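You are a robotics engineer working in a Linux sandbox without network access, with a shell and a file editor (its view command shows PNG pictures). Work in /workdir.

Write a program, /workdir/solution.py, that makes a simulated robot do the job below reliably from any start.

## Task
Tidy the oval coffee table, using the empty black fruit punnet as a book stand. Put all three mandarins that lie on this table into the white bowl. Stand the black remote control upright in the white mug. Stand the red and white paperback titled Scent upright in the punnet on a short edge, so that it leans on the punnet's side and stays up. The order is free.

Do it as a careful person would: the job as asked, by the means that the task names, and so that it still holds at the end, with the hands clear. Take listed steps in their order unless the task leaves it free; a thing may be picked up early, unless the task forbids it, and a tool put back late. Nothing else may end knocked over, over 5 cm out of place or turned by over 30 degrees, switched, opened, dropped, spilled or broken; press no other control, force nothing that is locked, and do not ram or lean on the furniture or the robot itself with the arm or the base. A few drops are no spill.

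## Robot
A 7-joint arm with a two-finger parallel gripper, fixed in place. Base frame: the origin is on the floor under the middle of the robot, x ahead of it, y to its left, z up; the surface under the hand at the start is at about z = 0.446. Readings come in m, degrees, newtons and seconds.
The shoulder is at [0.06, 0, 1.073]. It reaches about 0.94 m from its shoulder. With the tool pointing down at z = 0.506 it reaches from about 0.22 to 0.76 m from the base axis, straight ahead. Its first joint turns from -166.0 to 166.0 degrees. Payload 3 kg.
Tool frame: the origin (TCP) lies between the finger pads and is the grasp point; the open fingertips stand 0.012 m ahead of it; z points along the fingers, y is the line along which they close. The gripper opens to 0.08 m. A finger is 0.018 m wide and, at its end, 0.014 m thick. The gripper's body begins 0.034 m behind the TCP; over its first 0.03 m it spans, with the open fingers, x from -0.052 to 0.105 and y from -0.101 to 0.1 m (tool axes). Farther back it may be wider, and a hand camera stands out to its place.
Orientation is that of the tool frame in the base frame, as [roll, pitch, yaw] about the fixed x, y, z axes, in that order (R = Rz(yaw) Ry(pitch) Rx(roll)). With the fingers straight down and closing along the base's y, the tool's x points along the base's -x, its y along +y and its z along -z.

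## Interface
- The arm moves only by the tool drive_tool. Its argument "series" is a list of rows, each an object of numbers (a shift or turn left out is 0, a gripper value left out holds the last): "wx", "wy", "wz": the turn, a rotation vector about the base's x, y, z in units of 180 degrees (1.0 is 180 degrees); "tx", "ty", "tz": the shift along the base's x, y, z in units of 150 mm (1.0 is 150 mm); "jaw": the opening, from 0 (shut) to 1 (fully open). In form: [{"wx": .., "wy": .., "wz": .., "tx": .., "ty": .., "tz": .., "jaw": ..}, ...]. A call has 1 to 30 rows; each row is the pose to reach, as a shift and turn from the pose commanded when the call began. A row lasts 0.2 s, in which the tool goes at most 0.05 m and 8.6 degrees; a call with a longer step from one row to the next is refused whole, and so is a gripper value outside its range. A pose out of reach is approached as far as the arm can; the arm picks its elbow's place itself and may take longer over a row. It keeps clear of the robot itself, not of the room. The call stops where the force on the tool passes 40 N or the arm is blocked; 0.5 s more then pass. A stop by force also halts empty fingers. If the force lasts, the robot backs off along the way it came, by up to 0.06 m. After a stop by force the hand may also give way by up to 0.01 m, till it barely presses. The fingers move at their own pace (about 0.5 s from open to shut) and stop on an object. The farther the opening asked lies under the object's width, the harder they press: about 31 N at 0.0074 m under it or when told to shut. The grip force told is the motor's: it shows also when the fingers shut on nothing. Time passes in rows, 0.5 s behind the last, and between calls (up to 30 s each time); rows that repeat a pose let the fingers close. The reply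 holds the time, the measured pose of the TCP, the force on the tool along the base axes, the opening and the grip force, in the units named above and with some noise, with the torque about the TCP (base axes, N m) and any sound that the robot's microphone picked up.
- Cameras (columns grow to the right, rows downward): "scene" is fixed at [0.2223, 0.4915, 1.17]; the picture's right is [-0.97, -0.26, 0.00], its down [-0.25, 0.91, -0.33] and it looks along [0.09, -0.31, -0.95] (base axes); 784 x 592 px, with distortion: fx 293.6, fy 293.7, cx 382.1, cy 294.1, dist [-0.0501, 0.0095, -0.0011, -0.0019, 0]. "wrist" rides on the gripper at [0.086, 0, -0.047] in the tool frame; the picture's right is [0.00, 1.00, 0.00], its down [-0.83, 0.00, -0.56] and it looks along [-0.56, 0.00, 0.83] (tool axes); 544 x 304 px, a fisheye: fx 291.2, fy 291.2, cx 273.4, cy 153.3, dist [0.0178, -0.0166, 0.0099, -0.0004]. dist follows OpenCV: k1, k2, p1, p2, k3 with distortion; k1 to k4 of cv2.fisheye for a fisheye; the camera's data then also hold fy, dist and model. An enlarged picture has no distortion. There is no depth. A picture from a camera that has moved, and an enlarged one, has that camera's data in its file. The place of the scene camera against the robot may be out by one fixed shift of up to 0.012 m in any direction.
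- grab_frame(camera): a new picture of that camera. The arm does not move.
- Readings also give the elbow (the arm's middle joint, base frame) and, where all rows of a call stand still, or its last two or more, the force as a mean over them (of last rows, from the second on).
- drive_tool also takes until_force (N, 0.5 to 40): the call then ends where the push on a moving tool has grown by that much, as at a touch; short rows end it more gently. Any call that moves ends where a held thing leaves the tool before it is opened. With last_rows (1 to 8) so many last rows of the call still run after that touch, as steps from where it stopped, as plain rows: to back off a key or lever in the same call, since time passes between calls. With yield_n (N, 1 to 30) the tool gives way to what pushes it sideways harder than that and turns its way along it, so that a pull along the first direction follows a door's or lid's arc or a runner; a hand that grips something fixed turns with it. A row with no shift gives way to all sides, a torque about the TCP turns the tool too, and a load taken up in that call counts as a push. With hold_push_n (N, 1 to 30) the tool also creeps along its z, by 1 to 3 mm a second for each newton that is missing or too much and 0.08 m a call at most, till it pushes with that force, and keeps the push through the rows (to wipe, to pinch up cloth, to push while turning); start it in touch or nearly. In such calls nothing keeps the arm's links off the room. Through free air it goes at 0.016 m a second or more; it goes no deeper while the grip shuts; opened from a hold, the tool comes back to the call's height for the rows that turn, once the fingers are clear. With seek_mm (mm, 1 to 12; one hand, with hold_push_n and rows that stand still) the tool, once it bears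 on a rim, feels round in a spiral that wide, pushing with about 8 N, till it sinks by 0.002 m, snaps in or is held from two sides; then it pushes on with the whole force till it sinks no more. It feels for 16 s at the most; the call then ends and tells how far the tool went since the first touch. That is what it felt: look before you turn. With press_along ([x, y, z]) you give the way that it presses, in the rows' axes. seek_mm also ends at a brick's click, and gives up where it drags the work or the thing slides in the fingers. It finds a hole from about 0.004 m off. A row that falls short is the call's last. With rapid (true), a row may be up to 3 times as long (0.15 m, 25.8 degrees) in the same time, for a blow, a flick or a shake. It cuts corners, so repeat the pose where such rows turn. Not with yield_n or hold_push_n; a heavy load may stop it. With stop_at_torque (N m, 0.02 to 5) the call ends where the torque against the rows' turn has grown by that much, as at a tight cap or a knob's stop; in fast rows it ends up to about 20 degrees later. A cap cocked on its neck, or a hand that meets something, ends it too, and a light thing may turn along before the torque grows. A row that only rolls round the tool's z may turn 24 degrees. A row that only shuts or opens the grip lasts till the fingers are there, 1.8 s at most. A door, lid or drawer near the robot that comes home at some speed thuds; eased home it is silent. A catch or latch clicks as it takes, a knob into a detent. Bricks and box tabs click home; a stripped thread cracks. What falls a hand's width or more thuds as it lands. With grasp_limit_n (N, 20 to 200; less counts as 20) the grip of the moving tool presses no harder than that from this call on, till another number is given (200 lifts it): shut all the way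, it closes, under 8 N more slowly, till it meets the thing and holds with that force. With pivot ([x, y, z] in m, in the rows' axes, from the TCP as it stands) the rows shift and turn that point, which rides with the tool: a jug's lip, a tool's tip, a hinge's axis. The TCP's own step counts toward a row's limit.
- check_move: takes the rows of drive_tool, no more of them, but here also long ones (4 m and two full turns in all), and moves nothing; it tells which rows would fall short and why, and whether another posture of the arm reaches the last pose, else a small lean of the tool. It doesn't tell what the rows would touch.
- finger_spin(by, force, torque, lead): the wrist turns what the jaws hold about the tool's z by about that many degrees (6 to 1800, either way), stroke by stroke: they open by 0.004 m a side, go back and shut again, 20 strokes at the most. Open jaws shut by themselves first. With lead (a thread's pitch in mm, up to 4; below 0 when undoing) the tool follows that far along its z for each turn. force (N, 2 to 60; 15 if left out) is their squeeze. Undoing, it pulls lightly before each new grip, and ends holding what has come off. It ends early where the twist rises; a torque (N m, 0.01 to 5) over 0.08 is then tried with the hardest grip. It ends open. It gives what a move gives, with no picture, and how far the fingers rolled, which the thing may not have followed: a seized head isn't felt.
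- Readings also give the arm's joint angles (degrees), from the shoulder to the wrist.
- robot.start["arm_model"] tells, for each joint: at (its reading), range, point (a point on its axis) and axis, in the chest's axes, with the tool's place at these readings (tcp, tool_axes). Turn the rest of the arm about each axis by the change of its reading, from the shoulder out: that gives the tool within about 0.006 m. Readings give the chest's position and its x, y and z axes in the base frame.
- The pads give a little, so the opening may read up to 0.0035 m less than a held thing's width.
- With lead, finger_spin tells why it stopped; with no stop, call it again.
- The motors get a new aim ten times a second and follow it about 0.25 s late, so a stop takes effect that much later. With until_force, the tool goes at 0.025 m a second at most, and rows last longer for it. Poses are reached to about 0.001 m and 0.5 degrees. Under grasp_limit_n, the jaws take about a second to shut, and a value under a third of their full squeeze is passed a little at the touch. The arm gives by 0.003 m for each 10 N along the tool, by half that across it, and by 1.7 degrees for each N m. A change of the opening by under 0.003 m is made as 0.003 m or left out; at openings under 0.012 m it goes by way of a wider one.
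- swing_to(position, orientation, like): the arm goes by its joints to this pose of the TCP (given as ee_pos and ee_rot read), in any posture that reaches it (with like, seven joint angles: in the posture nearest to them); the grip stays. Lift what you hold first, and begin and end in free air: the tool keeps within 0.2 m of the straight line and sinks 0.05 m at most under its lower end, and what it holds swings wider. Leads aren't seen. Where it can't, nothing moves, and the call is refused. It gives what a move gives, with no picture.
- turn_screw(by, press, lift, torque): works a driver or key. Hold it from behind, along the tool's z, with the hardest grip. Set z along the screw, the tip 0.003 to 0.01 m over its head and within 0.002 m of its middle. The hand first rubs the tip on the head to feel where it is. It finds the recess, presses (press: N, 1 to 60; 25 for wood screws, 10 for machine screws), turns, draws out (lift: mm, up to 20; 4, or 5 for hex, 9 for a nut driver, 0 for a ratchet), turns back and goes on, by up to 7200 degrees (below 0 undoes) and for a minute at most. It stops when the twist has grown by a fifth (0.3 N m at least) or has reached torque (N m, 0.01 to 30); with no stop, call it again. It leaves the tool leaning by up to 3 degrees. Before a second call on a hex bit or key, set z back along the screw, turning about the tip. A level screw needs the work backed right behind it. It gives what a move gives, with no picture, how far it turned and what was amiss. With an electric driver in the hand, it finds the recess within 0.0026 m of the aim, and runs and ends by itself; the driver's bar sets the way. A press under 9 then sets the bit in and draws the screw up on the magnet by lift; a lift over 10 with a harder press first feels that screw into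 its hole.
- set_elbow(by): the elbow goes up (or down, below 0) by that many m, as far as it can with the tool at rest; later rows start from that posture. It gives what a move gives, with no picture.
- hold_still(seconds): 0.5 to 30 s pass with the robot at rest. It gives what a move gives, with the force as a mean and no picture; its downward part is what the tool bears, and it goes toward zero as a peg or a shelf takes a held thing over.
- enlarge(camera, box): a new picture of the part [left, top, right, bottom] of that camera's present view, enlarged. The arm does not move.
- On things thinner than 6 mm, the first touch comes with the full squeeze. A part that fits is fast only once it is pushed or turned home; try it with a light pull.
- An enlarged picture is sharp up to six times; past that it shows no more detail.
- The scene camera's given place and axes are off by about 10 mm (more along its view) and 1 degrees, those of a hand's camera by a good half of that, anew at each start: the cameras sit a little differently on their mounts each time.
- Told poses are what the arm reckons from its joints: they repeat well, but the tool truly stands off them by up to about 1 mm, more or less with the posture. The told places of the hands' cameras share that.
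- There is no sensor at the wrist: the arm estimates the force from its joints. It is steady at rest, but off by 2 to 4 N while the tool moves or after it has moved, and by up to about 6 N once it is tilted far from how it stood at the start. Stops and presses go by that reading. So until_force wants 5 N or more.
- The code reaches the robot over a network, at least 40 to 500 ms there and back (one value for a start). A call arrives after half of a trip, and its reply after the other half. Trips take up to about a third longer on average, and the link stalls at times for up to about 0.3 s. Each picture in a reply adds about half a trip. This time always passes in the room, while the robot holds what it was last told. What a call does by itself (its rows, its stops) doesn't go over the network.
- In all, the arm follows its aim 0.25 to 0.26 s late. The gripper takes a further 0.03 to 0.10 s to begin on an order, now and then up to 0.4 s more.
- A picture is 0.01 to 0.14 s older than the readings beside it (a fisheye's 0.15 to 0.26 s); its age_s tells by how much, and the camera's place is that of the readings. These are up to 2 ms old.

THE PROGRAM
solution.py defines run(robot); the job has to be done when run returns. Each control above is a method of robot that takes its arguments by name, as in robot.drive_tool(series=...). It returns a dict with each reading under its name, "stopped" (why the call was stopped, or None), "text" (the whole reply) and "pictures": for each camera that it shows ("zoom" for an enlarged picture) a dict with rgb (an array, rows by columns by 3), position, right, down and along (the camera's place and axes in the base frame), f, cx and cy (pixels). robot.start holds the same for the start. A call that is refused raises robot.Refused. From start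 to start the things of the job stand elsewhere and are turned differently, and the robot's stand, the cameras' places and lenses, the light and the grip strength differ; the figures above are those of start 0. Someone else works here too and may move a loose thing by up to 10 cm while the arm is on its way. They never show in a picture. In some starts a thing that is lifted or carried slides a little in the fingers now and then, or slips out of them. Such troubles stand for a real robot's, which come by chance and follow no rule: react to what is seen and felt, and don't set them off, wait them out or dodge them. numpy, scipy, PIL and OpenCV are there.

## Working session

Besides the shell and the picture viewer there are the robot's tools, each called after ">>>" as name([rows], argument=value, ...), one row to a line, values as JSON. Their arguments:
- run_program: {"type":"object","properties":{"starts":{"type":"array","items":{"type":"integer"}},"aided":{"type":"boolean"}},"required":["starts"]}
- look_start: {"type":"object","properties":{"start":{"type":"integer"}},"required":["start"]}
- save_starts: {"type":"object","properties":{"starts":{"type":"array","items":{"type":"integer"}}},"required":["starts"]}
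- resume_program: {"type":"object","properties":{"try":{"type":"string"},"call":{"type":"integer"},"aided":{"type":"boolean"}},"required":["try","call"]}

Start 0 reads:
time: 0.0
ee_pos: [0.5165, 0.2169, 0.8698]
ee_rot: [-180.0, 0.1, -180.0]
ft_force: [0.0, 0.0, 0.0]
moment: [0.0, 0.0, 0.0]
opening: 0.0799
gripper_force: 0.0
joint angles: [24.4, 12.5, 0.9, 136.6, -0.4, 30.9, 25.7]
elbow: [0.1949, 0.0631, 1.3641]
chest position: [-0.0001, -0.0001, 1.0729]
chest axes: [[1.0, -0.0001, 0.0], [0.0001, 1.0, 0.0], [0.0, 0.0, 1.0]]
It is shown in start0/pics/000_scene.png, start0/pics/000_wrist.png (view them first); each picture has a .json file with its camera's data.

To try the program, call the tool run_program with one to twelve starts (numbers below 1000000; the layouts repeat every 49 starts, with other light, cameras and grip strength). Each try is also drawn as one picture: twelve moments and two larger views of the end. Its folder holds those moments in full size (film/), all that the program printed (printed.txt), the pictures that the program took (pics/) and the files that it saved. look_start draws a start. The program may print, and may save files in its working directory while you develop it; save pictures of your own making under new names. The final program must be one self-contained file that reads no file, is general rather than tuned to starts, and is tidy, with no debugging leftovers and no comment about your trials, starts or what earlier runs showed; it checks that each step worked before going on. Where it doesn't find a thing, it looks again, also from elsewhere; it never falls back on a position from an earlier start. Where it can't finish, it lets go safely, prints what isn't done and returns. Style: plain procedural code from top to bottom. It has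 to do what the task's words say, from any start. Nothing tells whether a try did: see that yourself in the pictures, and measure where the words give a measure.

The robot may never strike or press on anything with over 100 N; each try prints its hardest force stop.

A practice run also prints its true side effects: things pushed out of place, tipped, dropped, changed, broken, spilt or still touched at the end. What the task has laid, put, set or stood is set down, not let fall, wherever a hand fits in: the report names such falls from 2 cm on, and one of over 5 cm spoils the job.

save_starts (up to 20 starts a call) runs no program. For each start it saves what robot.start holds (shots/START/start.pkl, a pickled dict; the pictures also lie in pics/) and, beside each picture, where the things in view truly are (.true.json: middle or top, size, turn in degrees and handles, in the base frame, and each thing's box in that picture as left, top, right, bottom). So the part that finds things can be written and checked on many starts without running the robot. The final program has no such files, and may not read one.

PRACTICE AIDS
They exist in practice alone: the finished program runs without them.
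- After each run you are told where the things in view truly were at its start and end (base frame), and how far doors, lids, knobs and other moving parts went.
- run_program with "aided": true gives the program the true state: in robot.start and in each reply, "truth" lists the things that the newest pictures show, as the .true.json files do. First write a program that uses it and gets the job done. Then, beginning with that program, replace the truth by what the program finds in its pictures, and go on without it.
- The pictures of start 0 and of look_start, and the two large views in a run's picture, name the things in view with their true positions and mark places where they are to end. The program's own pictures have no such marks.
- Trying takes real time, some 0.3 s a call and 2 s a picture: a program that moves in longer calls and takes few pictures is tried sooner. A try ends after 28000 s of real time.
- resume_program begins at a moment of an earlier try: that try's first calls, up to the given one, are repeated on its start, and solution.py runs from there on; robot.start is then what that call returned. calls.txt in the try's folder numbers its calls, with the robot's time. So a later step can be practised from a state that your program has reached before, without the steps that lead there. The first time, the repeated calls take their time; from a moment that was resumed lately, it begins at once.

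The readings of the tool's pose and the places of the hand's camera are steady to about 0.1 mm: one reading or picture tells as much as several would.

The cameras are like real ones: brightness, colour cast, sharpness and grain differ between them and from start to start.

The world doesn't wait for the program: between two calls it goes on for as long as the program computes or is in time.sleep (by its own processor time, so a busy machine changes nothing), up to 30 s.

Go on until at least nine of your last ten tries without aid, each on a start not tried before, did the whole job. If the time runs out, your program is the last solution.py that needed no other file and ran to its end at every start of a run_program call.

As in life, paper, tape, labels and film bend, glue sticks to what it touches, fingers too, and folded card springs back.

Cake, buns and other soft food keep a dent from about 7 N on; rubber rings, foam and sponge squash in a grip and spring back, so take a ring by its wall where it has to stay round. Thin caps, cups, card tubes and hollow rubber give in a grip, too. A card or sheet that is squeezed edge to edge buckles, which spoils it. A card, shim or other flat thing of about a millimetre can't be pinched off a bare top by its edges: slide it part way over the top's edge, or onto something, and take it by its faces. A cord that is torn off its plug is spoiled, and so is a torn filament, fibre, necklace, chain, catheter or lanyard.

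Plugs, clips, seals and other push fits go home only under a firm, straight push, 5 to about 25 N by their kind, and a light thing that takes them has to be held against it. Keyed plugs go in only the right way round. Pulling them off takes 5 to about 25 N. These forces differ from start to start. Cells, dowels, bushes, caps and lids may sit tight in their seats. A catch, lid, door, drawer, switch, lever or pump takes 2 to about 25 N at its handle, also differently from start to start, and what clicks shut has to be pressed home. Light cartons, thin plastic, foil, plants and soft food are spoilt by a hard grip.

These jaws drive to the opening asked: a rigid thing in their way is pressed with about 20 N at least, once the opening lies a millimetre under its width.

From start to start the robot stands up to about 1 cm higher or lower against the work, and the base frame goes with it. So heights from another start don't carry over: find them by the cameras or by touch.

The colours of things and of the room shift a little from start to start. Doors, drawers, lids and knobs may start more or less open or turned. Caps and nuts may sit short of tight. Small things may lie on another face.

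```bash
cd /workdir; ls -laR . | head -50; cat start0/pics/*.json; nproc; python3 -c "import cv2, scipy, numpy; print(cv2.__version__, scipy.__version__, numpy.__version__)"; pip list 2>/dev/null
```

```text
.:
total 16
drwxr-xr-x  4 agent agent 4096 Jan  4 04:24 .
drwxr-xr-x 22 root  root  4096 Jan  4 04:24 ..
drwxr-xr-x  2 agent agent 4096 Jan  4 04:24 pics
drwxr-xr-x  3 agent agent 4096 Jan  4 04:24 start0

./pics:
total 8
drwxr-xr-x 2 agent agent 4096 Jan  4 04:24 .
drwxr-xr-x 4 agent agent 4096 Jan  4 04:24 ..

./start0:
total 12
drwxr-xr-x 3 agent agent 4096 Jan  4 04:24 .
drwxr-xr-x 4 agent agent 4096 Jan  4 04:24 ..
drwxr-xr-x 2 agent agent 4096 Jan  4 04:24 pics

./start0/pics:
total 940
drwxr-xr-x 2 agent agent   4096 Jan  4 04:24 .
drwxr-xr-x 3 agent agent   4096 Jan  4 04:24 ..
-rw-r--r-- 1 agent agent    276 Jan  1  1970 000_scene.json
-rw-r--r-- 1 agent agent 724801 Jan  1  1970 000_scene.png
-rw-r--r-- 1 agent agent    272 Jan  1  1970 000_wrist.json
-rw-r--r-- 1 agent agent 219885 Jan  1  1970 000_wrist.png
{"position": [0.2223, 0.4915, 1.17], "right": [-0.9651, -0.262, 0.0], "down": [-0.2477, 0.9123, -0.3261], "along": [0.0855, -0.3147, -0.9453], "f": 293.6, "cx": 382.1, "cy": 294.1, "fy": 293.7, "dist": [-0.0501, 0.0095, -0.0011, -0.0019, 0], "model": "radial", "age_s": 0.037}{"position": [0.4306, 0.2159, 0.9179], "right": [-0.0011, 1.0, 0.002], "down": [0.8265, -0.0002, 0.5629], "along": [0.5629, 0.0024, -0.8265], "f": 291.2, "cx": 273.4, "cy": 153.3, "fy": 291.2, "dist": [0.0178, -0.0166, 0.0099, -0.0004], "model": "fisheye", "age_s": 0.202}2
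4.12.0 1.16.1 2.3.5
```

View /workdir/start0/pics/000_scene.png

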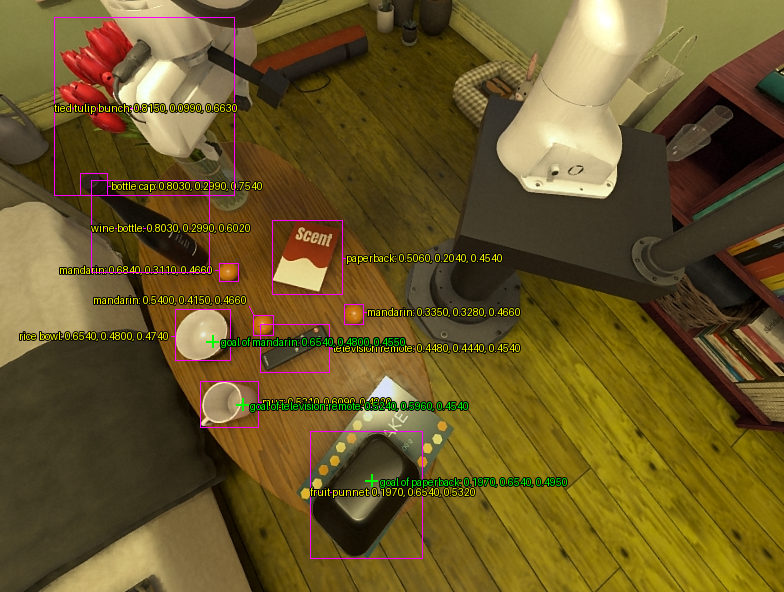

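View /workdir/start0/pics/000_wrist.png

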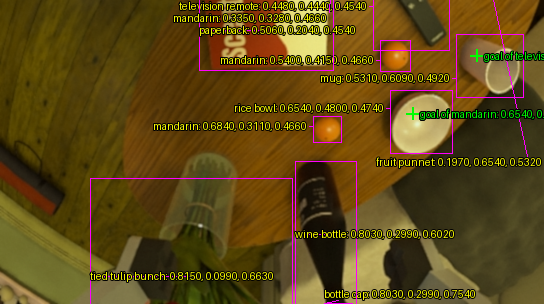

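>>> save_starts(starts=[0,1,2,3,4,5,6,7,8,9,10,11,12,13,14,15,16,17,18,19])

```text
shots/0: start.pkl, pics/000_scene.true.json, pics/000_wrist.true.json
shots/1: start.pkl, pics/000_scene.true.json, pics/000_wrist.true.json
shots/2: start.pkl, pics/000_scene.true.json, pics/000_wrist.true.json
shots/3: start.pkl, pics/000_scene.true.json, pics/000_wrist.true.json
shots/4: start.pkl, pics/000_scene.true.json, pics/000_wrist.true.json
shots/5: start.pkl, pics/000_scene.true.json, pics/000_wrist.true.json
shots/6: start.pkl, pics/000_scene.true.json, pics/000_wrist.true.json
shots/7: start.pkl, pics/000_scene.true.json, pics/000_wrist.true.json
shots/8: start.pkl, pics/000_scene.true.json, pics/000_wrist.true.json
shots/9: start.pkl, pics/000_scene.true.json, pics/000_wrist.true.json
shots/10: start.pkl, pics/000_scene.true.json, pics/000_wrist.true.json
shots/11: start.pkl, pics/000_scene.true.json, pics/000_wrist.true.json
shots/12: start.pkl, pics/000_scene.true.json, pics/000_wrist.true.json
shots/13: start.pkl, pics/000_scene.true.json, pics/000_wrist.true.json
shots/14: start.pkl, pics/000_scene.true.json, pics/000_wrist.true.json
shots/15: start.pkl, pics/000_scene.true.json, pics/000_wrist.true.json
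shots/16: start.pkl, pics/000_scene.true.json, pics/000_wrist.true.json
shots/17: start.pkl, pics/000_scene.true.json, pics/000_wrist.true.json
shots/18: start.pkl, pics/000_scene.true.json, pics/000_wrist.true.json
shots/19: start.pkl, pics/000_scene.true.json, pics/000_wrist.true.json
```

```bash
cd /workdir; ls -R shots/0; cat shots/0/pics/000_scene.true.json; echo; python3 -c "
import pickle
d=pickle.load(open('shots/0/start.pkl','rb'))
for k,v in d.items():
    if k=='pictures':
        for c,p in v.items():
            print(c,{a:(b.shape if hasattr(b,'shape') and b.ndim>1 else b) for a,b in p.items()})
    else: print(k,repr(v))
"
```

```text
shots/0:
pics
start.pkl

shots/0/pics:
000_scene.json
000_scene.png
000_scene.true.json
000_wrist.json
000_wrist.png
000_wrist.true.json
{"time_s": 0.0, "things": [{"name": "mandarin", "centre": [0.54, 0.415, 0.466], "size": [0.048, 0.048, 0.044], "yaw": -87.0, "tilt": 24, "foot_top_z": [0.436, 0.496], "box": [253, 315, 273, 335]}, {"name": "rice bowl", "centre": [0.654, 0.48, 0.474], "size": [0.12, 0.114, 0.056], "yaw": 178.0, "tilt": 0, "foot_top_z": [0.446, 0.502], "box": [175, 309, 230, 360]}, {"name": "mandarin", "centre": [0.684, 0.311, 0.466], "size": [0.048, 0.048, 0.044], "yaw": 148.0, "tilt": 24, "foot_top_z": [0.436, 0.496], "box": [219, 263, 238, 281]}, {"name": "television remote", "centre": [0.448, 0.444, 0.454], "size": [0.044, 0.165, 0.017], "yaw": 134.0, "tilt": 0, "foot_top_z": [0.446, 0.463], "box": [260, 324, 329, 372]}, {"name": "mug", "centre": [0.531, 0.609, 0.492], "size": [0.109, 0.076, 0.092], "yaw": 61.0, "tilt": 0, "foot_top_z": [0.446, 0.538], "box": [200, 381, 258, 427]}, {"name": "paperback", "centre": [0.506, 0.204, 0.454], "size": [0.187, 0.128, 0.016], "yaw": 92.0, "tilt": 0, "foot_top_z":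 [0.446, 0.462], "box": [272, 220, 342, 294]}, {"name": "fruit punnet", "centre": [0.197, 0.654, 0.532], "size": [0.185, 0.125, 0.088], "yaw": -116.0, "tilt": 0, "foot_top_z": [0.488, 0.576], "box": [310, 431, 422, 558]}, {"name": "mandarin", "centre": [0.335, 0.328, 0.466], "size": [0.048, 0.048, 0.044], "yaw": -127.0, "tilt": 24, "foot_top_z": [0.436, 0.496], "box": [344, 304, 363, 324]}, {"name": "bottle cap", "centre": [0.803, 0.299, 0.754], "size": [0.034, 0.034, 0.016], "yaw": 19.0, "tilt": 0, "foot_top_z": [0.746, 0.762], "box": [80, 173, 107, 195]}, {"name": "tied tulip bunch", "centre": [0.815, 0.099, 0.663], "size": [0.281, 0.26, 0.417], "yaw": -131.0, "tilt": 0, "foot_top_z": [0.454, 0.871], "box": [54, 17, 234, 195]}, {"name": "wine bottle", "centre": [0.803, 0.299, 0.602], "size": [0.077, 0.077, 0.313], "yaw": 19.0, "tilt": 0, "foot_top_z": [0.446, 0.759], "box": [91, 180, 209, 272]}]}
stopped None
text 'time: 0.0\nee_pos: [0.5165, 0.2169, 0.8698]\nee_rot: [-180.0, 0.1, -180.0]\nft_force: [0.0, 0.0, 0.0]\nmoment: [0.0, 0.0, 0.0]\nopening: 0.0799\ngripper_force: 0.0\njoint angles: [24.4, 12.5, 0.9, 136.6, -0.4, 30.9, 25.7]\nelbow: [0.1949, 0.0631, 1.3641]\nchest position: [-0.0001, -0.0001, 1.0729]\nchest axes: [[1.0, -0.0001, 0.0], [0.0001, 1.0, 0.0], [0.0, 0.0, 1.0]]'
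time 0.0
ee_pos [0.5165, 0.2169, 0.8698]
ee_rot [-180.0, 0.1, -180.0]
ft_force [0.0, 0.0, 0.0]
moment [0.0, 0.0, 0.0]
opening 0.0799
gripper_force 0.0
joint angles [24.4, 12.5, 0.9, 136.6, -0.4, 30.9, 25.7]
elbow [0.1949, 0.0631, 1.3641]
chest position [-0.0001, -0.0001, 1.0729]
chest axes [[1.0, -0.0001, 0.0], [0.0001, 1.0, 0.0], [0.0, 0.0, 1.0]]
scene {'position': array([0.2223, 0.4915, 1.17  ]), 'right': array([-0.9651, -0.262 ,  0.    ]), 'down': array([-0.2477,  0.9123, -0.3261]), 'along': array([ 0.0855, -0.3147, -0.9453]), 'f': 293.6, 'cx': 382.1, 'cy': 294.1, 'fy': 293.7, 'dist': array([-0.0501,  0.0095, -0.0011, -0.0019,  0.    ]), 'model': 'radial', 'age_s': 0.037, 'rgb': (592, 784, 3)}
wrist {'position': array([0.4306, 0.2159, 0.9179]), 'right': array([-0.0011,  1.    ,  0.002 ]), 'down': array([ 8.265e-01, -2.000e-04,  5.629e-01]), 'along': array([ 0.5629,  0.0024, -0.8265]), 'f': 291.2, 'cx': 273.4, 'cy': 153.3, 'fy': 291.2, 'dist': array([ 0.0178, -0.0166,  0.0099, -0.0004]), 'model': 'fisheye', 'age_s': 0.202, 'rgb': (304, 544, 3)}
arm_model {'at': [24.42, 12.5, 0.95, 136.55, -0.42, 30.9, 25.67], 'range': [[-164.0, 164.0], [-99.0, 99.0], [-164.0, 164.0], [6.0, 174.0], [-164.0, 164.0], [-33.0, 179.0], [-209.0, 119.0]], 'point': [[0.06, 0.0, 0.0], [0.06, 0.0, 0.0], [0.1223, 0.0283, 0.3085], [0.195, 0.0628, 0.2907], [0.437, 0.1786, 0.0038], [0.437, 0.1786, 0.0038], [0.5164, 0.2168, -0.1031]], 'axis': [[0.0, 0.0, 1.0], [-0.4135, 0.9105, 0.0], [0.197, 0.0895, 0.9763], [-0.4281, 0.9037, 0.0036], [0.4635, 0.223, -0.8576], [-0.4338, 0.901, -0.0002], [0.0009, 0.0002, -1.0]], 'slides': [False, False, False, False, False, False, False], 'tcp': [0.5165, 0.2168, -0.2031], 'tool_axes': [[-1.0, -0.0006, -0.0009], [-0.0006, 1.0, 0.0002], [0.0009, 0.0002, -1.0]]}
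```

>>> save_starts(starts=[20,21,22,23,24,25,26,27,28,29,30,31,32,33,34,35,36,37,38,39])

```text
shots/20: start.pkl, pics/000_scene.true.json, pics/000_wrist.true.json
shots/21: start.pkl, pics/000_scene.true.json, pics/000_wrist.true.json
shots/22: start.pkl, pics/000_scene.true.json, pics/000_wrist.true.json
shots/23: start.pkl, pics/000_scene.true.json, pics/000_wrist.true.json
shots/24: start.pkl, pics/000_scene.true.json, pics/000_wrist.true.json
shots/25: start.pkl, pics/000_scene.true.json, pics/000_wrist.true.json
shots/26: start.pkl, pics/000_scene.true.json, pics/000_wrist.true.json
shots/27: start.pkl, pics/000_scene.true.json, pics/000_wrist.true.json
shots/28: start.pkl, pics/000_scene.true.json, pics/000_wrist.true.json
shots/29: start.pkl, pics/000_scene.true.json, pics/000_wrist.true.json
shots/30: start.pkl, pics/000_scene.true.json, pics/000_wrist.true.json
shots/31: start.pkl, pics/000_scene.true.json, pics/000_wrist.true.json
shots/32: start.pkl, pics/000_scene.true.json, pics/000_wrist.true.json
shots/33: start.pkl, pics/000_scene.true.json, pics/000_wrist.true.json
shots/34: start.pkl, pics/000_scene.true.json, pics/000_wrist.true.json
shots/35: start.pkl, pics/000_scene.true.json, pics/000_wrist.true.json
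shots/36: start.pkl, pics/000_scene.true.json, pics/000_wrist.true.json
shots/37: start.pkl, pics/000_scene.true.json, pics/000_wrist.true.json
shots/38: start.pkl, pics/000_scene.true.json, pics/000_wrist.true.json
shots/39: start.pkl, pics/000_scene.true.json, pics/000_wrist.true.json
```

>>> save_starts(starts=[40,41,42,43,44,45,46,47,48,49,50,51,52,53,54,55,56,57,58,59])

```text
shots/40: start.pkl, pics/000_scene.true.json, pics/000_wrist.true.json
shots/41: start.pkl, pics/000_scene.true.json, pics/000_wrist.true.json
shots/42: start.pkl, pics/000_scene.true.json, pics/000_wrist.true.json
shots/43: start.pkl, pics/000_scene.true.json, pics/000_wrist.true.json
shots/44: start.pkl, pics/000_scene.true.json, pics/000_wrist.true.json
shots/45: start.pkl, pics/000_scene.true.json, pics/000_wrist.true.json
shots/46: start.pkl, pics/000_scene.true.json, pics/000_wrist.true.json
shots/47: start.pkl, pics/000_scene.true.json, pics/000_wrist.true.json
shots/48: start.pkl, pics/000_scene.true.json, pics/000_wrist.true.json
shots/49: start.pkl, pics/000_scene.true.json, pics/000_wrist.true.json
shots/50: start.pkl, pics/000_scene.true.json, pics/000_wrist.true.json
shots/51: start.pkl, pics/000_scene.true.json, pics/000_wrist.true.json
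shots/52: start.pkl, pics/000_scene.true.json, pics/000_wrist.true.json
shots/53: start.pkl, pics/000_scene.true.json, pics/000_wrist.true.json
shots/54: start.pkl, pics/000_scene.true.json, pics/000_wrist.true.json
shots/55: start.pkl, pics/000_scene.true.json, pics/000_wrist.true.json
shots/56: start.pkl, pics/000_scene.true.json, pics/000_wrist.true.json
shots/57: start.pkl, pics/000_scene.true.json, pics/000_wrist.true.json
shots/58: start.pkl, pics/000_scene.true.json, pics/000_wrist.true.json
shots/59: start.pkl, pics/000_scene.true.json, pics/000_wrist.true.json
```

```bash
cd /workdir; mkdir -p dev view; cat > dev/montage.py <<'E'
import pickle,sys,cv2,numpy as np
def mont(ims,n):
    h=max(i.shape[0] for i in ims); w=max(i.shape[1] for i in ims)
    ims=[cv2.copyMakeBorder(i,0,h-i.shape[0],0,w-i.shape[1],cv2.BORDER_CONSTANT) for i in ims]
    while len(ims)%n: ims.append(np.zeros_like(ims[0]))
    return np.vstack([np.hstack(ims[i:i+n]) for i in range(0,len(ims),n)])
if __name__=='__main__':
    for k in range(0,36,6):
        ims=[]
        for s in range(k,k+6):
            d=pickle.load(open(f'shots/{s}/start.pkl','rb'))
            im=d['pictures']['scene']['rgb'][:,:,::-1].copy()
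            cv2.putText(im,str(s),(10,30),0,1,(255,255,255),2)
            ims.append(im)
        cv2.imwrite(f'view/m{k}.jpg',mont(ims,3))
E
python3 dev/montage.py; python3 - <<'E'
import json,pickle
for s in range(40):
    d=pickle.load(open(f'/workdir/shots/{s}/start.pkl','rb'))
    t=json.load(open(f'/workdir/shots/{s}/pics/000_scene.true.json'))['things']
    print(s,d['ee_pos'],d['ee_rot'],d['pictures']['scene']['position'],d['pictures']['scene']['along'])
    print('   ',' | '.join(f"{x['name'][:9]} {x['centre'][0]:.2f},{x['centre'][1]:.2f},{x['foot_top_z'][0]:.3f} y{x['yaw']:.0f}" for x in sorted(t,key=lambda x:x['name']) if x['name'] not in('bottle cap',)))
E
```

```text
0 [0.5165, 0.2169, 0.8698] [-180.0, 0.1, -180.0] [0.2223 0.4915 1.17  ] [ 0.0855 -0.3147 -0.9453]
    fruit pun 0.20,0.65,0.488 y-116 | mandarin 0.54,0.41,0.436 y-87 | mandarin 0.68,0.31,0.436 y148 | mandarin 0.34,0.33,0.436 y-127 | mug 0.53,0.61,0.446 y61 | paperback 0.51,0.20,0.446 y92 | rice bowl 0.65,0.48,0.446 y178 | televisio 0.45,0.44,0.446 y134 | tied tuli 0.81,0.10,0.454 y-131 | wine bott 0.80,0.30,0.446 y19
1 [0.2376, 0.4915, 0.814] [-180.0, 0.1, -179.9] [ 0.403  -0.476   1.0335] [ 0.1109  0.8866 -0.4491]Traceback (most recent call last):
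  File "<stdin>", line 6, in <module>
  File "<stdin>", line 6, in <genexpr>
KeyError: 'foot_top_z'
```

```bash
cd /workdir; python3 - <<'E'
import json,pickle
for s in range(60):
    d=pickle.load(open(f'/workdir/shots/{s}/start.pkl','rb'))
    t=json.load(open(f'/workdir/shots/{s}/pics/000_scene.true.json'))['things']
    if s<3: print([x for x in t if 'foot_top_z' not in x])
    print(s,d['ee_pos'],d['pictures']['scene']['position'],d['pictures']['scene']['rgb'].shape[:2],d['pictures']['scene']['f'])
    if s<25: print('   ',' | '.join(f"{x['name'][:6]} {x['centre'][0]:.2f},{x['centre'][1]:.2f},{x['centre'][2]:.3f} y{x.get('yaw',0):.0f}" for x in sorted(t,key=lambda x:x['name']) if x['name'] not in('bottle cap',)))
E
```

```text
[]
0 [0.5165, 0.2169, 0.8698] [0.2223 0.4915 1.17  ] (592, 784) 293.6
    fruit  0.20,0.65,0.532 y-116 | mandar 0.54,0.41,0.466 y-87 | mandar 0.68,0.31,0.466 y148 | mandar 0.34,0.33,0.466 y-127 | mug 0.53,0.61,0.492 y61 | paperb 0.51,0.20,0.454 y92 | rice b 0.65,0.48,0.474 y178 | televi 0.45,0.44,0.454 y134 | tied t 0.81,0.10,0.663 y-131 | wine b 0.80,0.30,0.602 y19
[{'name': 'remote power button', 'centre': [0.323, 0.481, 0.475], 'handles': [[0.323, 0.481, 0.477]], 'moves': 'slides', 'axis': [0.0, 0.0, -1.0], 'now': -0.0, 'shut_open': [0.0, 0.002]}, {'name': 'remote mute button', 'centre': [0.339, 0.496, 0.475], 'handles': [[0.339, 0.496, 0.477]], 'moves': 'slides', 'axis': [0.0, 0.0, -1.0], 'now': -0.0, 'shut_open': [0.0, 0.002]}, {'name': 'remote volume up button', 'centre': [0.349, 0.455, 0.475], 'handles': [[0.349, 0.455, 0.477]], 'moves': 'slides', 'axis': [0.0, 0.0, -1.0], 'now': -0.0, 'shut_open': [0.0, 0.002]}, {'name': 'remote channel up button', 'centre': [0.364, 0.471, 0.475], 'handles': [[0.364, 0.471, 0.477]], 'moves': 'slides',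 'axis': [0.0, 0.0, -1.0], 'now': -0.0, 'shut_open': [0.0, 0.002]}, {'name': 'remote volume down button', 'centre': [0.366, 0.438, 0.475], 'handles': [[0.366, 0.438, 0.477]], 'moves': 'slides', 'axis': [0.0, 0.0, -1.0], 'now': -0.0, 'shut_open': [0.0, 0.002]}, {'name': 'remote channel down button', 'centre': [0.381, 0.454, 0.475], 'handles': [[0.381, 0.454, 0.477]], 'moves': 'slides', 'axis': [0.0, 0.0, -1.0], 'now': -0.0, 'shut_open': [0.0, 0.002]}]
1 [0.2376, 0.4915, 0.814] [ 0.403  -0.476   1.0335] (592, 784) 402.4
    cake b 0.08,0.69,0.477 y-116 | fruit  0.09,0.72,0.542 y-120 | mandar 0.48,0.35,0.476 y-93 | mandar 0.60,0.45,0.476 y-56 | mandar 0.11,0.39,0.476 y-139 | mug 0.41,0.66,0.502 y45 | paperb 0.30,0.27,0.464 y-147 | remote 0.38,0.45,0.475 y0 | remote 0.36,0.47,0.475 y0 | remote 0.34,0.50,0.475 y0 | remote 0.32,0.48,0.475 y0 | remote 0.37,0.44,0.475 y0 | remote 0.35,0.46,0.475 y0 | rice b 0.54,0.58,0.484 y103 | televi 0.38,0.44,0.465 y45
[{'name': 'remote channel down button', 'centre': [0.519, 0.283, 0.471], 'handles': [[0.519, 0.283, 0.473]], 'moves': 'slides', 'axis': [0.0, 0.0, -1.0], 'now': -0.0, 'shut_open': [0.0, 0.002], 'box': [388, 333, 396, 339]}, {'name': 'remote volume down button', 'centre': [0.498, 0.29, 0.471], 'handles': [[0.498, 0.29, 0.473]], 'moves': 'slides', 'axis': [0.0, 0.0, -1.0], 'now': -0.0, 'shut_open': [0.0, 0.002], 'box': [396, 341, 403, 347]}, {'name': 'remote channel up button', 'centre': [0.526, 0.306, 0.471], 'handles': [[0.526, 0.306, 0.473]], 'moves': 'slides', 'axis': [0.0, 0.0, -1.0], 'now': -0.0, 'shut_open': [0.0, 0.002], 'box': [379, 339, 387, 346]}, {'name': 'remote volume up button', 'centre': [0.505, 0.313, 0.471], 'handles': [[0.505, 0.313, 0.473]], 'moves': 'slides', 'axis': [0.0, 0.0, -1.0], 'now': -0.0, 'shut_open':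 [0.0, 0.002], 'box': [386, 348, 393, 354]}]
2 [0.5555, 0.0692, 0.8282] [0.4066 0.4904 1.1766] (592, 784) 356.6
    flower 0.61,-0.26,0.549 y-174 | fruit  0.56,0.56,0.538 y-159 | mandar 0.67,0.19,0.472 y98 | mandar 0.57,0.15,0.472 y8 | mandar 0.39,0.31,0.472 y68 | mug 0.78,0.31,0.498 y-64 | paperb 0.48,-0.04,0.460 y-163 | remote 0.52,0.28,0.471 y0 | remote 0.53,0.31,0.471 y0 | remote 0.50,0.29,0.471 y0 | remote 0.51,0.31,0.471 y0 | rice b 0.78,0.06,0.480 y168 | televi 0.51,0.28,0.460 y-17 | tied t 0.63,-0.26,0.668 y-174 | wine b 0.76,-0.11,0.608 y-24
3 [0.2098, 0.4622, 0.8646] [0.3953 0.6383 1.1709] (592, 784) 445.5
    cake b 0.17,0.54,0.466 y-120 | fruit  0.18,0.58,0.531 y-124 | mandar 0.62,0.46,0.465 y-120 | mandar 0.67,0.33,0.465 y-68 | mandar 0.29,0.17,0.465 y-132 | mug 0.50,0.50,0.491 y144 | paperb 0.43,0.11,0.453 y-137 | remote 0.29,0.34,0.465 y0 | remote 0.28,0.36,0.465 y0 | remote 0.26,0.39,0.465 y0 | remote 0.24,0.37,0.465 y0 | remote 0.28,0.33,0.465 y0 | remote 0.26,0.35,0.465 y0 | rice b 0.44,0.34,0.473 y-124 | televi 0.29,0.33,0.454 y42
4 [0.548, 0.1134, 0.8464] [ 0.2179 -0.4752  1.1794] (592, 784) 344.7
    flower 0.79,0.11,0.538 y-131 | fruit  0.19,0.68,0.527 y-116 | mandar 0.65,0.21,0.461 y69 | mandar 0.68,0.44,0.461 y-172 | mandar 0.22,0.41,0.461 y53 | mug 0.46,0.59,0.487 y-43 | paperb 0.49,0.28,0.449 y-58 | rice b 0.63,0.56,0.469 y-125 | televi 0.35,0.50,0.449 y125 | tied t 0.81,0.12,0.657 y-131 | wine b 0.79,0.33,0.597 y19
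5 [0.156, 0.371, 0.8154] [0.3978 0.4974 1.1676] (592, 784) 320.3
    cake b 0.29,0.58,0.466 y-120 | fruit  0.30,0.61,0.531 y-124 | mandar 0.46,0.32,0.465 y-120 | mandar 0.61,0.05,0.465 y-21 | mandar 0.39,0.28,0.465 y-125 | mug 0.57,0.54,0.491 y1 | paperb 0.50,0.15,0.453 y-50 | remote 0.31,0.32,0.464 y0 | remote 0.29,0.30,0.464 y0 | remote 0.27,0.27,0.464 y0 | remote 0.28,0.26,0.464 y0 | remote 0.33,0.30,0.464 y0 | remote 0.31,0.28,0.464 y0 | rice b 0.72,0.36,0.473 y-28 | televi 0.32,0.31,0.453 y137
6 [0.3023, 0.4579, 0.88] [0.4041 0.4986 1.1708] (592, 784) 362.8
    fruit  0.60,0.59,0.534 y-168 | mandar 0.66,0.04,0.468 y143 | mandar 0.56,0.21,0.468 y-141 | mandar 0.47,0.23,0.468 y-103 | mug 0.72,0.35,0.494 y-162 | paperb 0.49,0.06,0.456 y-149 | remote 0.47,0.41,0.467 y0 | remote 0.46,0.39,0.467 y0 | rice b 0.78,0.14,0.476 y-87 | televi 0.53,0.38,0.456 y78
7 [0.2539, 0.3999, 0.8972] [0.3941 0.6385 1.1787] (592, 784) 377.5
    fruit  0.28,0.61,0.539 y-124 | mandar 0.45,0.17,0.473 y156 | mandar 0.70,0.21,0.473 y163 | mandar 0.51,0.29,0.473 y-23 | mug 0.58,0.58,0.499 y122 | paperb 0.55,0.10,0.461 y-140 | remote 0.39,0.36,0.472 y0 | rice b 0.70,0.38,0.481 y145 | televi 0.40,0.37,0.461 y-126
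8 [0.56, 0.0033, 0.8307] [ 0.2276 -0.4828  1.1876] (592, 784) 392.4
    fruit  0.32,0.41,0.543 y-126 | mandar 0.77,0.10,0.477 y5 | mandar 0.68,0.06,0.477 y57 | mandar 0.51,0.01,0.477 y-171 | mug 0.66,0.33,0.504 y-137 | paperb 0.58,-0.11,0.465 y-141 | remote 0.47,0.18,0.477 y0 | remote 0.46,0.21,0.477 y0 | remote 0.45,0.24,0.477 y0 | remote 0.44,0.18,0.477 y0 | remote 0.44,0.20,0.477 y0 | rice b 0.73,0.21,0.485 y-149 | televi 0.45,0.18,0.466 y10 | tied t 0.84,-0.24,0.674 y-141 | wine b 0.86,-0.04,0.614 y9
9 [0.49, -0.2699, 0.8932] [ 0.0627 -0.4812  1.1921] (592, 784) 350.2
    fruit  0.62,0.33,0.543 y-160 | mandar 0.60,-0.10,0.477 y-56 | mandar 0.73,-0.10,0.477 y-32 | mandar 0.46,-0.09,0.477 y-68 | mug 0.74,0.11,0.504 y168 | paperb 0.51,-0.27,0.465 y-147 | rice b 0.87,-0.01,0.485 y-87 | televi 0.55,0.09,0.466 y-79 | tied t 0.67,-0.50,0.674 y-176
10 [0.4706, 0.2809, 0.8074] [0.2281 0.6307 1.0217] (592, 784) 344.8
    fruit  0.56,0.62,0.535 y-170 | mandar 0.65,0.04,0.469 y161 | mandar 0.78,0.08,0.469 y-144 | mandar 0.35,0.38,0.469 y-71 | mug 0.72,0.36,0.495 y81 | paperb 0.38,0.14,0.457 y155 | remote 0.45,0.33,0.468 y0 | remote 0.46,0.31,0.468 y0 | remote 0.46,0.27,0.468 y0 | remote 0.48,0.27,0.468 y0 | remote 0.48,0.33,0.468 y0 | remote 0.48,0.31,0.468 y0 | rice b 0.69,0.19,0.477 y175 | televi 0.47,0.34,0.458 y-177
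11 [0.2247, 0.4417, 0.8582] [0.3991 0.4978 1.1692] (592, 784) 390.6
    cake b 0.19,0.62,0.468 y-118 | fruit  0.20,0.65,0.533 y-122 | mandar 0.37,0.27,0.467 y-53 | mandar 0.55,0.30,0.467 y160 | mandar 0.39,0.50,0.467 y-141 | mug 0.55,0.60,0.493 y-56 | paperb 0.43,0.10,0.455 y-52 | remote 0.29,0.38,0.466 y0 | remote 0.28,0.35,0.466 y0 | remote 0.27,0.32,0.466 y0 | remote 0.29,0.31,0.466 y0 | remote 0.31,0.37,0.466 y0 | remote 0.30,0.35,0.466 y0 | rice b 0.63,0.47,0.475 y-140 | televi 0.30,0.38,0.455 y157
12 [0.4826, 0.1823, 0.8944] [0.0667 0.6432 1.1794] (592, 784) 421.1
    fruit  0.27,0.52,0.536 y-123 | mandar 0.57,0.16,0.470 y104 | mandar 0.69,0.20,0.470 y163 | mandar 0.30,0.20,0.470 y-166 | mug 0.59,0.44,0.496 y79 | paperb 0.57,-0.04,0.458 y32 | remote 0.49,0.28,0.469 y0 | remote 0.49,0.30,0.469 y0 | remote 0.47,0.27,0.469 y0 | remote 0.47,0.30,0.469 y0 | rice b 0.74,0.33,0.478 y33 | televi 0.48,0.27,0.459 y6
13 [0.1928, 0.4592, 0.8758] [0.3923 0.6425 1.1663] (592, 784) 389.2
    cake b 0.16,0.61,0.463 y-111 | fruit  0.17,0.65,0.528 y-115 | mandar 0.64,0.36,0.462 y-92 | mandar 0.47,0.37,0.462 y153 | mandar 0.53,0.28,0.462 y23 | mug 0.46,0.65,0.488 y-39 | paperb 0.51,0.11,0.450 y51 | remote 0.34,0.44,0.461 y0 | remote 0.33,0.47,0.461 y0 | remote 0.31,0.50,0.461 y0 | remote 0.29,0.48,0.461 y0 | remote 0.32,0.43,0.461 y0 | remote 0.31,0.45,0.461 y0 | rice b 0.63,0.54,0.470 y-144 | televi 0.33,0.43,0.450 y31
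14 [0.5307, 0.126, 0.8486] [0.3988 0.635  1.1713] (592, 784) 341.1
    flower 0.71,-0.06,0.542 y-134 | fruit  0.15,0.54,0.530 y-119 | mandar 0.60,0.43,0.464 y78 | mandar 0.64,0.10,0.464 y96 | mandar 0.35,0.17,0.464 y-76 | mug 0.47,0.51,0.490 y-117 | paperb 0.44,0.00,0.452 y32 | rice b 0.68,0.30,0.472 y63 | televi 0.32,0.40,0.453 y126 | tied t 0.73,-0.05,0.661 y-134 | wine b 0.73,0.15,0.601 y16
15 [0.6407, -0.2018, 0.8076] [0.0672 0.6352 1.0183] (592, 784) 441.0
    flower 0.44,-0.23,0.541 y173 | fruit  0.57,0.58,0.530 y-171 | mandar 0.51,0.07,0.464 y-163 | mandar 0.69,-0.01,0.464 y-23 | mandar 0.36,0.21,0.464 y-112 | mug 0.74,0.28,0.490 y-60 | paperb 0.34,0.02,0.452 y100 | rice b 0.72,0.13,0.472 y-88 | televi 0.58,0.31,0.452 y-83 | tied t 0.46,-0.24,0.660 y173 | wine b 0.62,-0.12,0.600 y-37
16 [0.1617, 0.4495, 0.809] [0.392  0.64   1.1819] (592, 784) 337.4
    cake b 0.17,0.62,0.477 y-116 | fruit  0.19,0.66,0.542 y-120 | mandar 0.57,0.37,0.476 y-151 | mandar 0.40,0.24,0.476 y102 | mandar 0.26,0.31,0.476 y-164 | mug 0.52,0.59,0.502 y85 | paperb 0.47,0.12,0.464 y130 | remote 0.41,0.44,0.475 y0 | remote 0.39,0.45,0.475 y0 | remote 0.35,0.46,0.475 y0 | remote 0.35,0.44,0.475 y0 | remote 0.40,0.42,0.475 y0 | remote 0.38,0.43,0.475 y0 | rice b 0.68,0.45,0.484 y6 | televi 0.41,0.43,0.465 y70
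17 [0.4168, 0.2071, 0.8179] [0.221  0.6373 1.1817] (592, 784) 396.4
    flower 0.66,0.03,0.554 y-141 | fruit  0.16,0.69,0.542 y-125 | mandar 0.42,0.39,0.476 y96 | mandar 0.67,0.40,0.476 y-22 | mandar 0.13,0.38,0.476 y140 | mug 0.41,0.56,0.502 y-138 | paperb 0.36,0.15,0.464 y158 | remote 0.26,0.44,0.475 y0 | remote 0.28,0.46,0.475 y0 | rice b 0.57,0.49,0.484 y80 | televi 0.25,0.44,0.465 y-34 | tied t 0.68,0.04,0.673 y-141 | wine b 0.70,0.24,0.613 y9
18 [0.6336, 0.2253, 0.8454] [0.0572 0.4839 1.1706] (592, 784) 293.6
    fruit  0.20,0.45,0.528 y-117 | mandar 0.42,0.25,0.462 y-43 | mandar 0.63,0.17,0.462 y119 | mandar 0.32,0.16,0.462 y161 | mug 0.60,0.35,0.488 y-169 | paperb 0.53,-0.03,0.450 y-132 | remote 0.47,0.10,0.461 y0 | remote 0.50,0.08,0.461 y0 | remote 0.51,0.10,0.461 y0 | remote 0.46,0.13,0.461 y0 | remote 0.48,0.12,0.461 y0 | rice b 0.75,0.28,0.470 y-37 | televi 0.45,0.13,0.450 y-129 | tied t 0.81,-0.12,0.658 y-132 | wine b 0.80,0.08,0.598 y18
19 [0.4493, 0.2079, 0.8182] [0.0653 0.6462 1.1721] (592, 784) 379.7
    fruit  0.23,0.65,0.531 y-124 | mandar 0.61,0.33,0.465 y23 | mandar 0.68,0.27,0.465 y-55 | mandar 0.51,0.30,0.465 y-136 | mug 0.51,0.57,0.491 y-139 | paperb 0.38,0.22,0.453 y158 | remote 0.40,0.45,0.464 y0 | remote 0.38,0.46,0.464 y0 | remote 0.39,0.43,0.464 y0 | remote 0.37,0.45,0.464 y0 | rice b 0.72,0.44,0.473 y-68 | televi 0.40,0.44,0.453 y46 | tied t 0.77,0.02,0.661 y-139 | wine b 0.78,0.22,0.601 y11
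20 [0.1329, 0.4668, 0.8299] [0.3922 0.4991 1.1677] (592, 784) 370.4
    cake b 0.06,0.64,0.465 y-112 | fruit  0.07,0.67,0.530 y-116 | mandar 0.40,0.43,0.464 y-50 | mandar 0.54,0.36,0.464 y71 | mandar 0.11,0.42,0.464 y11 | mug 0.39,0.66,0.490 y-45 | paperb 0.44,0.24,0.452 y47 | remote 0.32,0.57,0.463 y0 | remote 0.30,0.58,0.463 y0 | remote 0.27,0.60,0.463 y0 | remote 0.26,0.58,0.463 y0 | remote 0.31,0.55,0.463 y0 | remote 0.29,0.56,0.463 y0 | rice b 0.60,0.51,0.472 y37 | televi 0.32,0.56,0.453 y61
21 [0.4033, 0.3281, 0.8496] [0.062  0.5004 1.1834] (592, 784) 406.8
    fruit  0.17,0.68,0.544 y-114 | mandar 0.59,0.25,0.478 y-83 | mandar 0.67,0.32,0.478 y154 | mandar 0.29,0.53,0.478 y-63 | mug 0.49,0.68,0.504 y-72 | paperb 0.42,0.26,0.466 y43 | remote 0.46,0.47,0.477 y0 | remote 0.43,0.48,0.477 y0 | remote 0.40,0.49,0.477 y0 | remote 0.39,0.47,0.477 y0 | remote 0.45,0.45,0.477 y0 | remote 0.43,0.46,0.477 y0 | rice b 0.59,0.52,0.486 y-50 | televi 0.46,0.46,0.467 y68 | tied t 0.81,0.15,0.675 y-129
22 [0.4286, 0.2551, 0.8274] [0.0564 0.6348 1.1812] (592, 784) 433.2
    fruit  0.21,0.46,0.539 y-115 | mandar 0.58,0.20,0.473 y-56 | mandar 0.66,0.10,0.473 y-130 | mandar 0.55,0.27,0.473 y-155 | mug 0.55,0.42,0.499 y156 | paperb 0.49,-0.03,0.461 y142 | remote 0.40,0.29,0.472 y0 | remote 0.42,0.30,0.472 y0 | remote 0.45,0.32,0.472 y0 | remote 0.43,0.34,0.472 y0 | remote 0.39,0.30,0.472 y0 | remote 0.41,0.32,0.472 y0 | rice b 0.70,0.34,0.481 y-132 | televi 0.39,0.29,0.462 y-53
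23 [0.339, 0.3473, 0.8508] [ 0.057  -0.4821  1.1849] (592, 784) 344.2
    cake b 0.25,0.52,0.475 y-120 | fruit  0.27,0.56,0.540 y-124 | mandar 0.59,0.24,0.474 y109 | mandar 0.67,0.17,0.474 y50 | mandar 0.37,0.03,0.474 y53 | mug 0.63,0.46,0.501 y-45 | paperb 0.52,0.10,0.462 y144 | remote 0.45,0.29,0.474 y0 | remote 0.45,0.31,0.474 y0 | remote 0.46,0.35,0.474 y0 | remote 0.44,0.35,0.474 y0 | remote 0.43,0.29,0.474 y0 | remote 0.43,0.32,0.474 y0 | rice b 0.77,0.26,0.482 y34 | televi 0.44,0.29,0.463 y-13
24 [0.4842, -0.0286, 0.8578] [0.2169 0.634  1.1829] (592, 784) 293.6
    flower 0.74,0.02,0.553 y-136 | fruit  0.19,0.64,0.541 y-121 | mandar 0.75,0.34,0.475 y119 | mandar 0.57,0.28,0.475 y-113 | mandar 0.34,0.23,0.475 y113 | mug 0.37,0.49,0.501 y-37 | paperb 0.46,0.12,0.463 y-76 | rice b 0.59,0.47,0.483 y20 | televi 0.46,0.34,0.463 y136 | tied t 0.76,0.03,0.672 y-136
25 [0.4021, 0.2716, 0.838] [0.3971 0.6359 1.1785] (592, 784) 329.5
26 [0.3209, 0.3178, 0.799] [ 0.2274 -0.6268  1.1827] (592, 784) 411.6
27 [0.379, 0.2119, 0.844] [0.2227 0.49   1.1772] (592, 784) 359.4
28 [0.4013, -0.3828, 0.7942] [0.3996 0.6304 1.1789] (592, 784) 423.3
29 [0.5558, 0.0664, 0.8318] [0.0574 0.6368 1.187 ] (592, 784) 319.4
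30 [0.2282, 0.4889, 0.8404] [0.4003 0.6382 1.1742] (592, 784) 414.7
31 [0.3403, 0.3458, 0.8291] [0.0579 0.6387 1.1787] (592, 784) 332.8
32 [0.5165, 0.2162, 0.853] [ 0.2261 -0.4791  1.0134] (592, 784) 360.0
33 [0.5585, 0.0372, 0.8511] [0.067  0.4915 1.1843] (592, 784) 429.6
34 [0.1855, 0.3625, 0.8721] [0.3925 0.4972 1.1786] (592, 784) 309.6
35 [0.4544, 0.1538, 0.8221] [0.063  0.6387 1.1833] (592, 784) 391.4
36 [0.4872, 0.2759, 0.8578] [0.2318 0.4966 1.1823] (592, 784) 293.6
37 [0.4517, 0.2938, 0.8631] [ 0.2374 -0.4895  1.1909] (592, 784) 395.2
38 [0.4836, 0.2818, 0.8776] [0.0658 0.6425 1.1842] (592, 784) 344.5
39 [0.55, 0.1015, 0.8052] [ 0.2342 -0.4884  1.1794] (592, 784) 428.0
40 [0.2198, 0.3641, 0.7939] [0.3975 0.4971 1.1745] (592, 784) 430.9
41 [0.3757, 0.2428, 0.8153] [0.0697 0.4926 1.0138] (592, 784) 410.5
42 [0.4795, 0.0746, 0.8742] [0.2291 0.6331 1.1853] (592, 784) 418.9
43 [0.3126, 0.3424, 0.8578] [0.2254 0.6397 1.1811] (592, 784) 435.8
44 [0.3074, 0.3402, 0.8015] [0.0694 0.6467 1.0133] (592, 784) 371.1
45 [-0.0023, 0.5395, 0.8264] [0.389  0.6474 1.17  ] (592, 784) 293.6
46 [0.1542, 0.4632, 0.8726] [0.3924 0.6406 1.1755] (592, 784) 406.2
47 [0.5595, 0.0214, 0.8304] [ 0.2262 -0.4817  1.1775] (592, 784) 348.0
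48 [0.1991, 0.3858, 0.8833] [0.3928 0.6395 1.1818] (592, 784) 365.6
49 [0.2169, 0.4634, 0.8418] [0.4    0.6394 1.1706] (592, 784) 359.9
50 [0.0041, 0.4642, 0.8613] [0.3923 0.6397 1.1819] (592, 784) 340.7
51 [0.4474, 0.2372, 0.8363] [0.238  0.4937 1.022 ] (592, 784) 358.1
52 [0.12, 0.4041, 0.8395] [0.397  0.4939 1.1686] (592, 784) 352.5
53 [0.5598, 0.0171, 0.8028] [0.219  0.4938 1.1638] (592, 784) 293.6
54 [0.4834, -0.0508, 0.876] [0.0646 0.4913 1.1734] (592, 784) 336.1
55 [0.2063, 0.3641, 0.8725] [0.3929 0.6384 1.1742] (592, 784) 357.1
56 [0.2355, 0.4236, 0.857] [0.405  0.6404 1.1776] (592, 784) 363.4
57 [0.5198, 0.1527, 0.8158] [0.2236 0.4877 1.1831] (592, 784) 438.4
58 [0.5049, -0.1877, 0.8416] [ 0.233  -0.4839  1.0296] (592, 784) 438.7
59 [0.4846, -0.1106, 0.8534] [0.2363 0.6386 1.1804] (592, 784) 395.6
```

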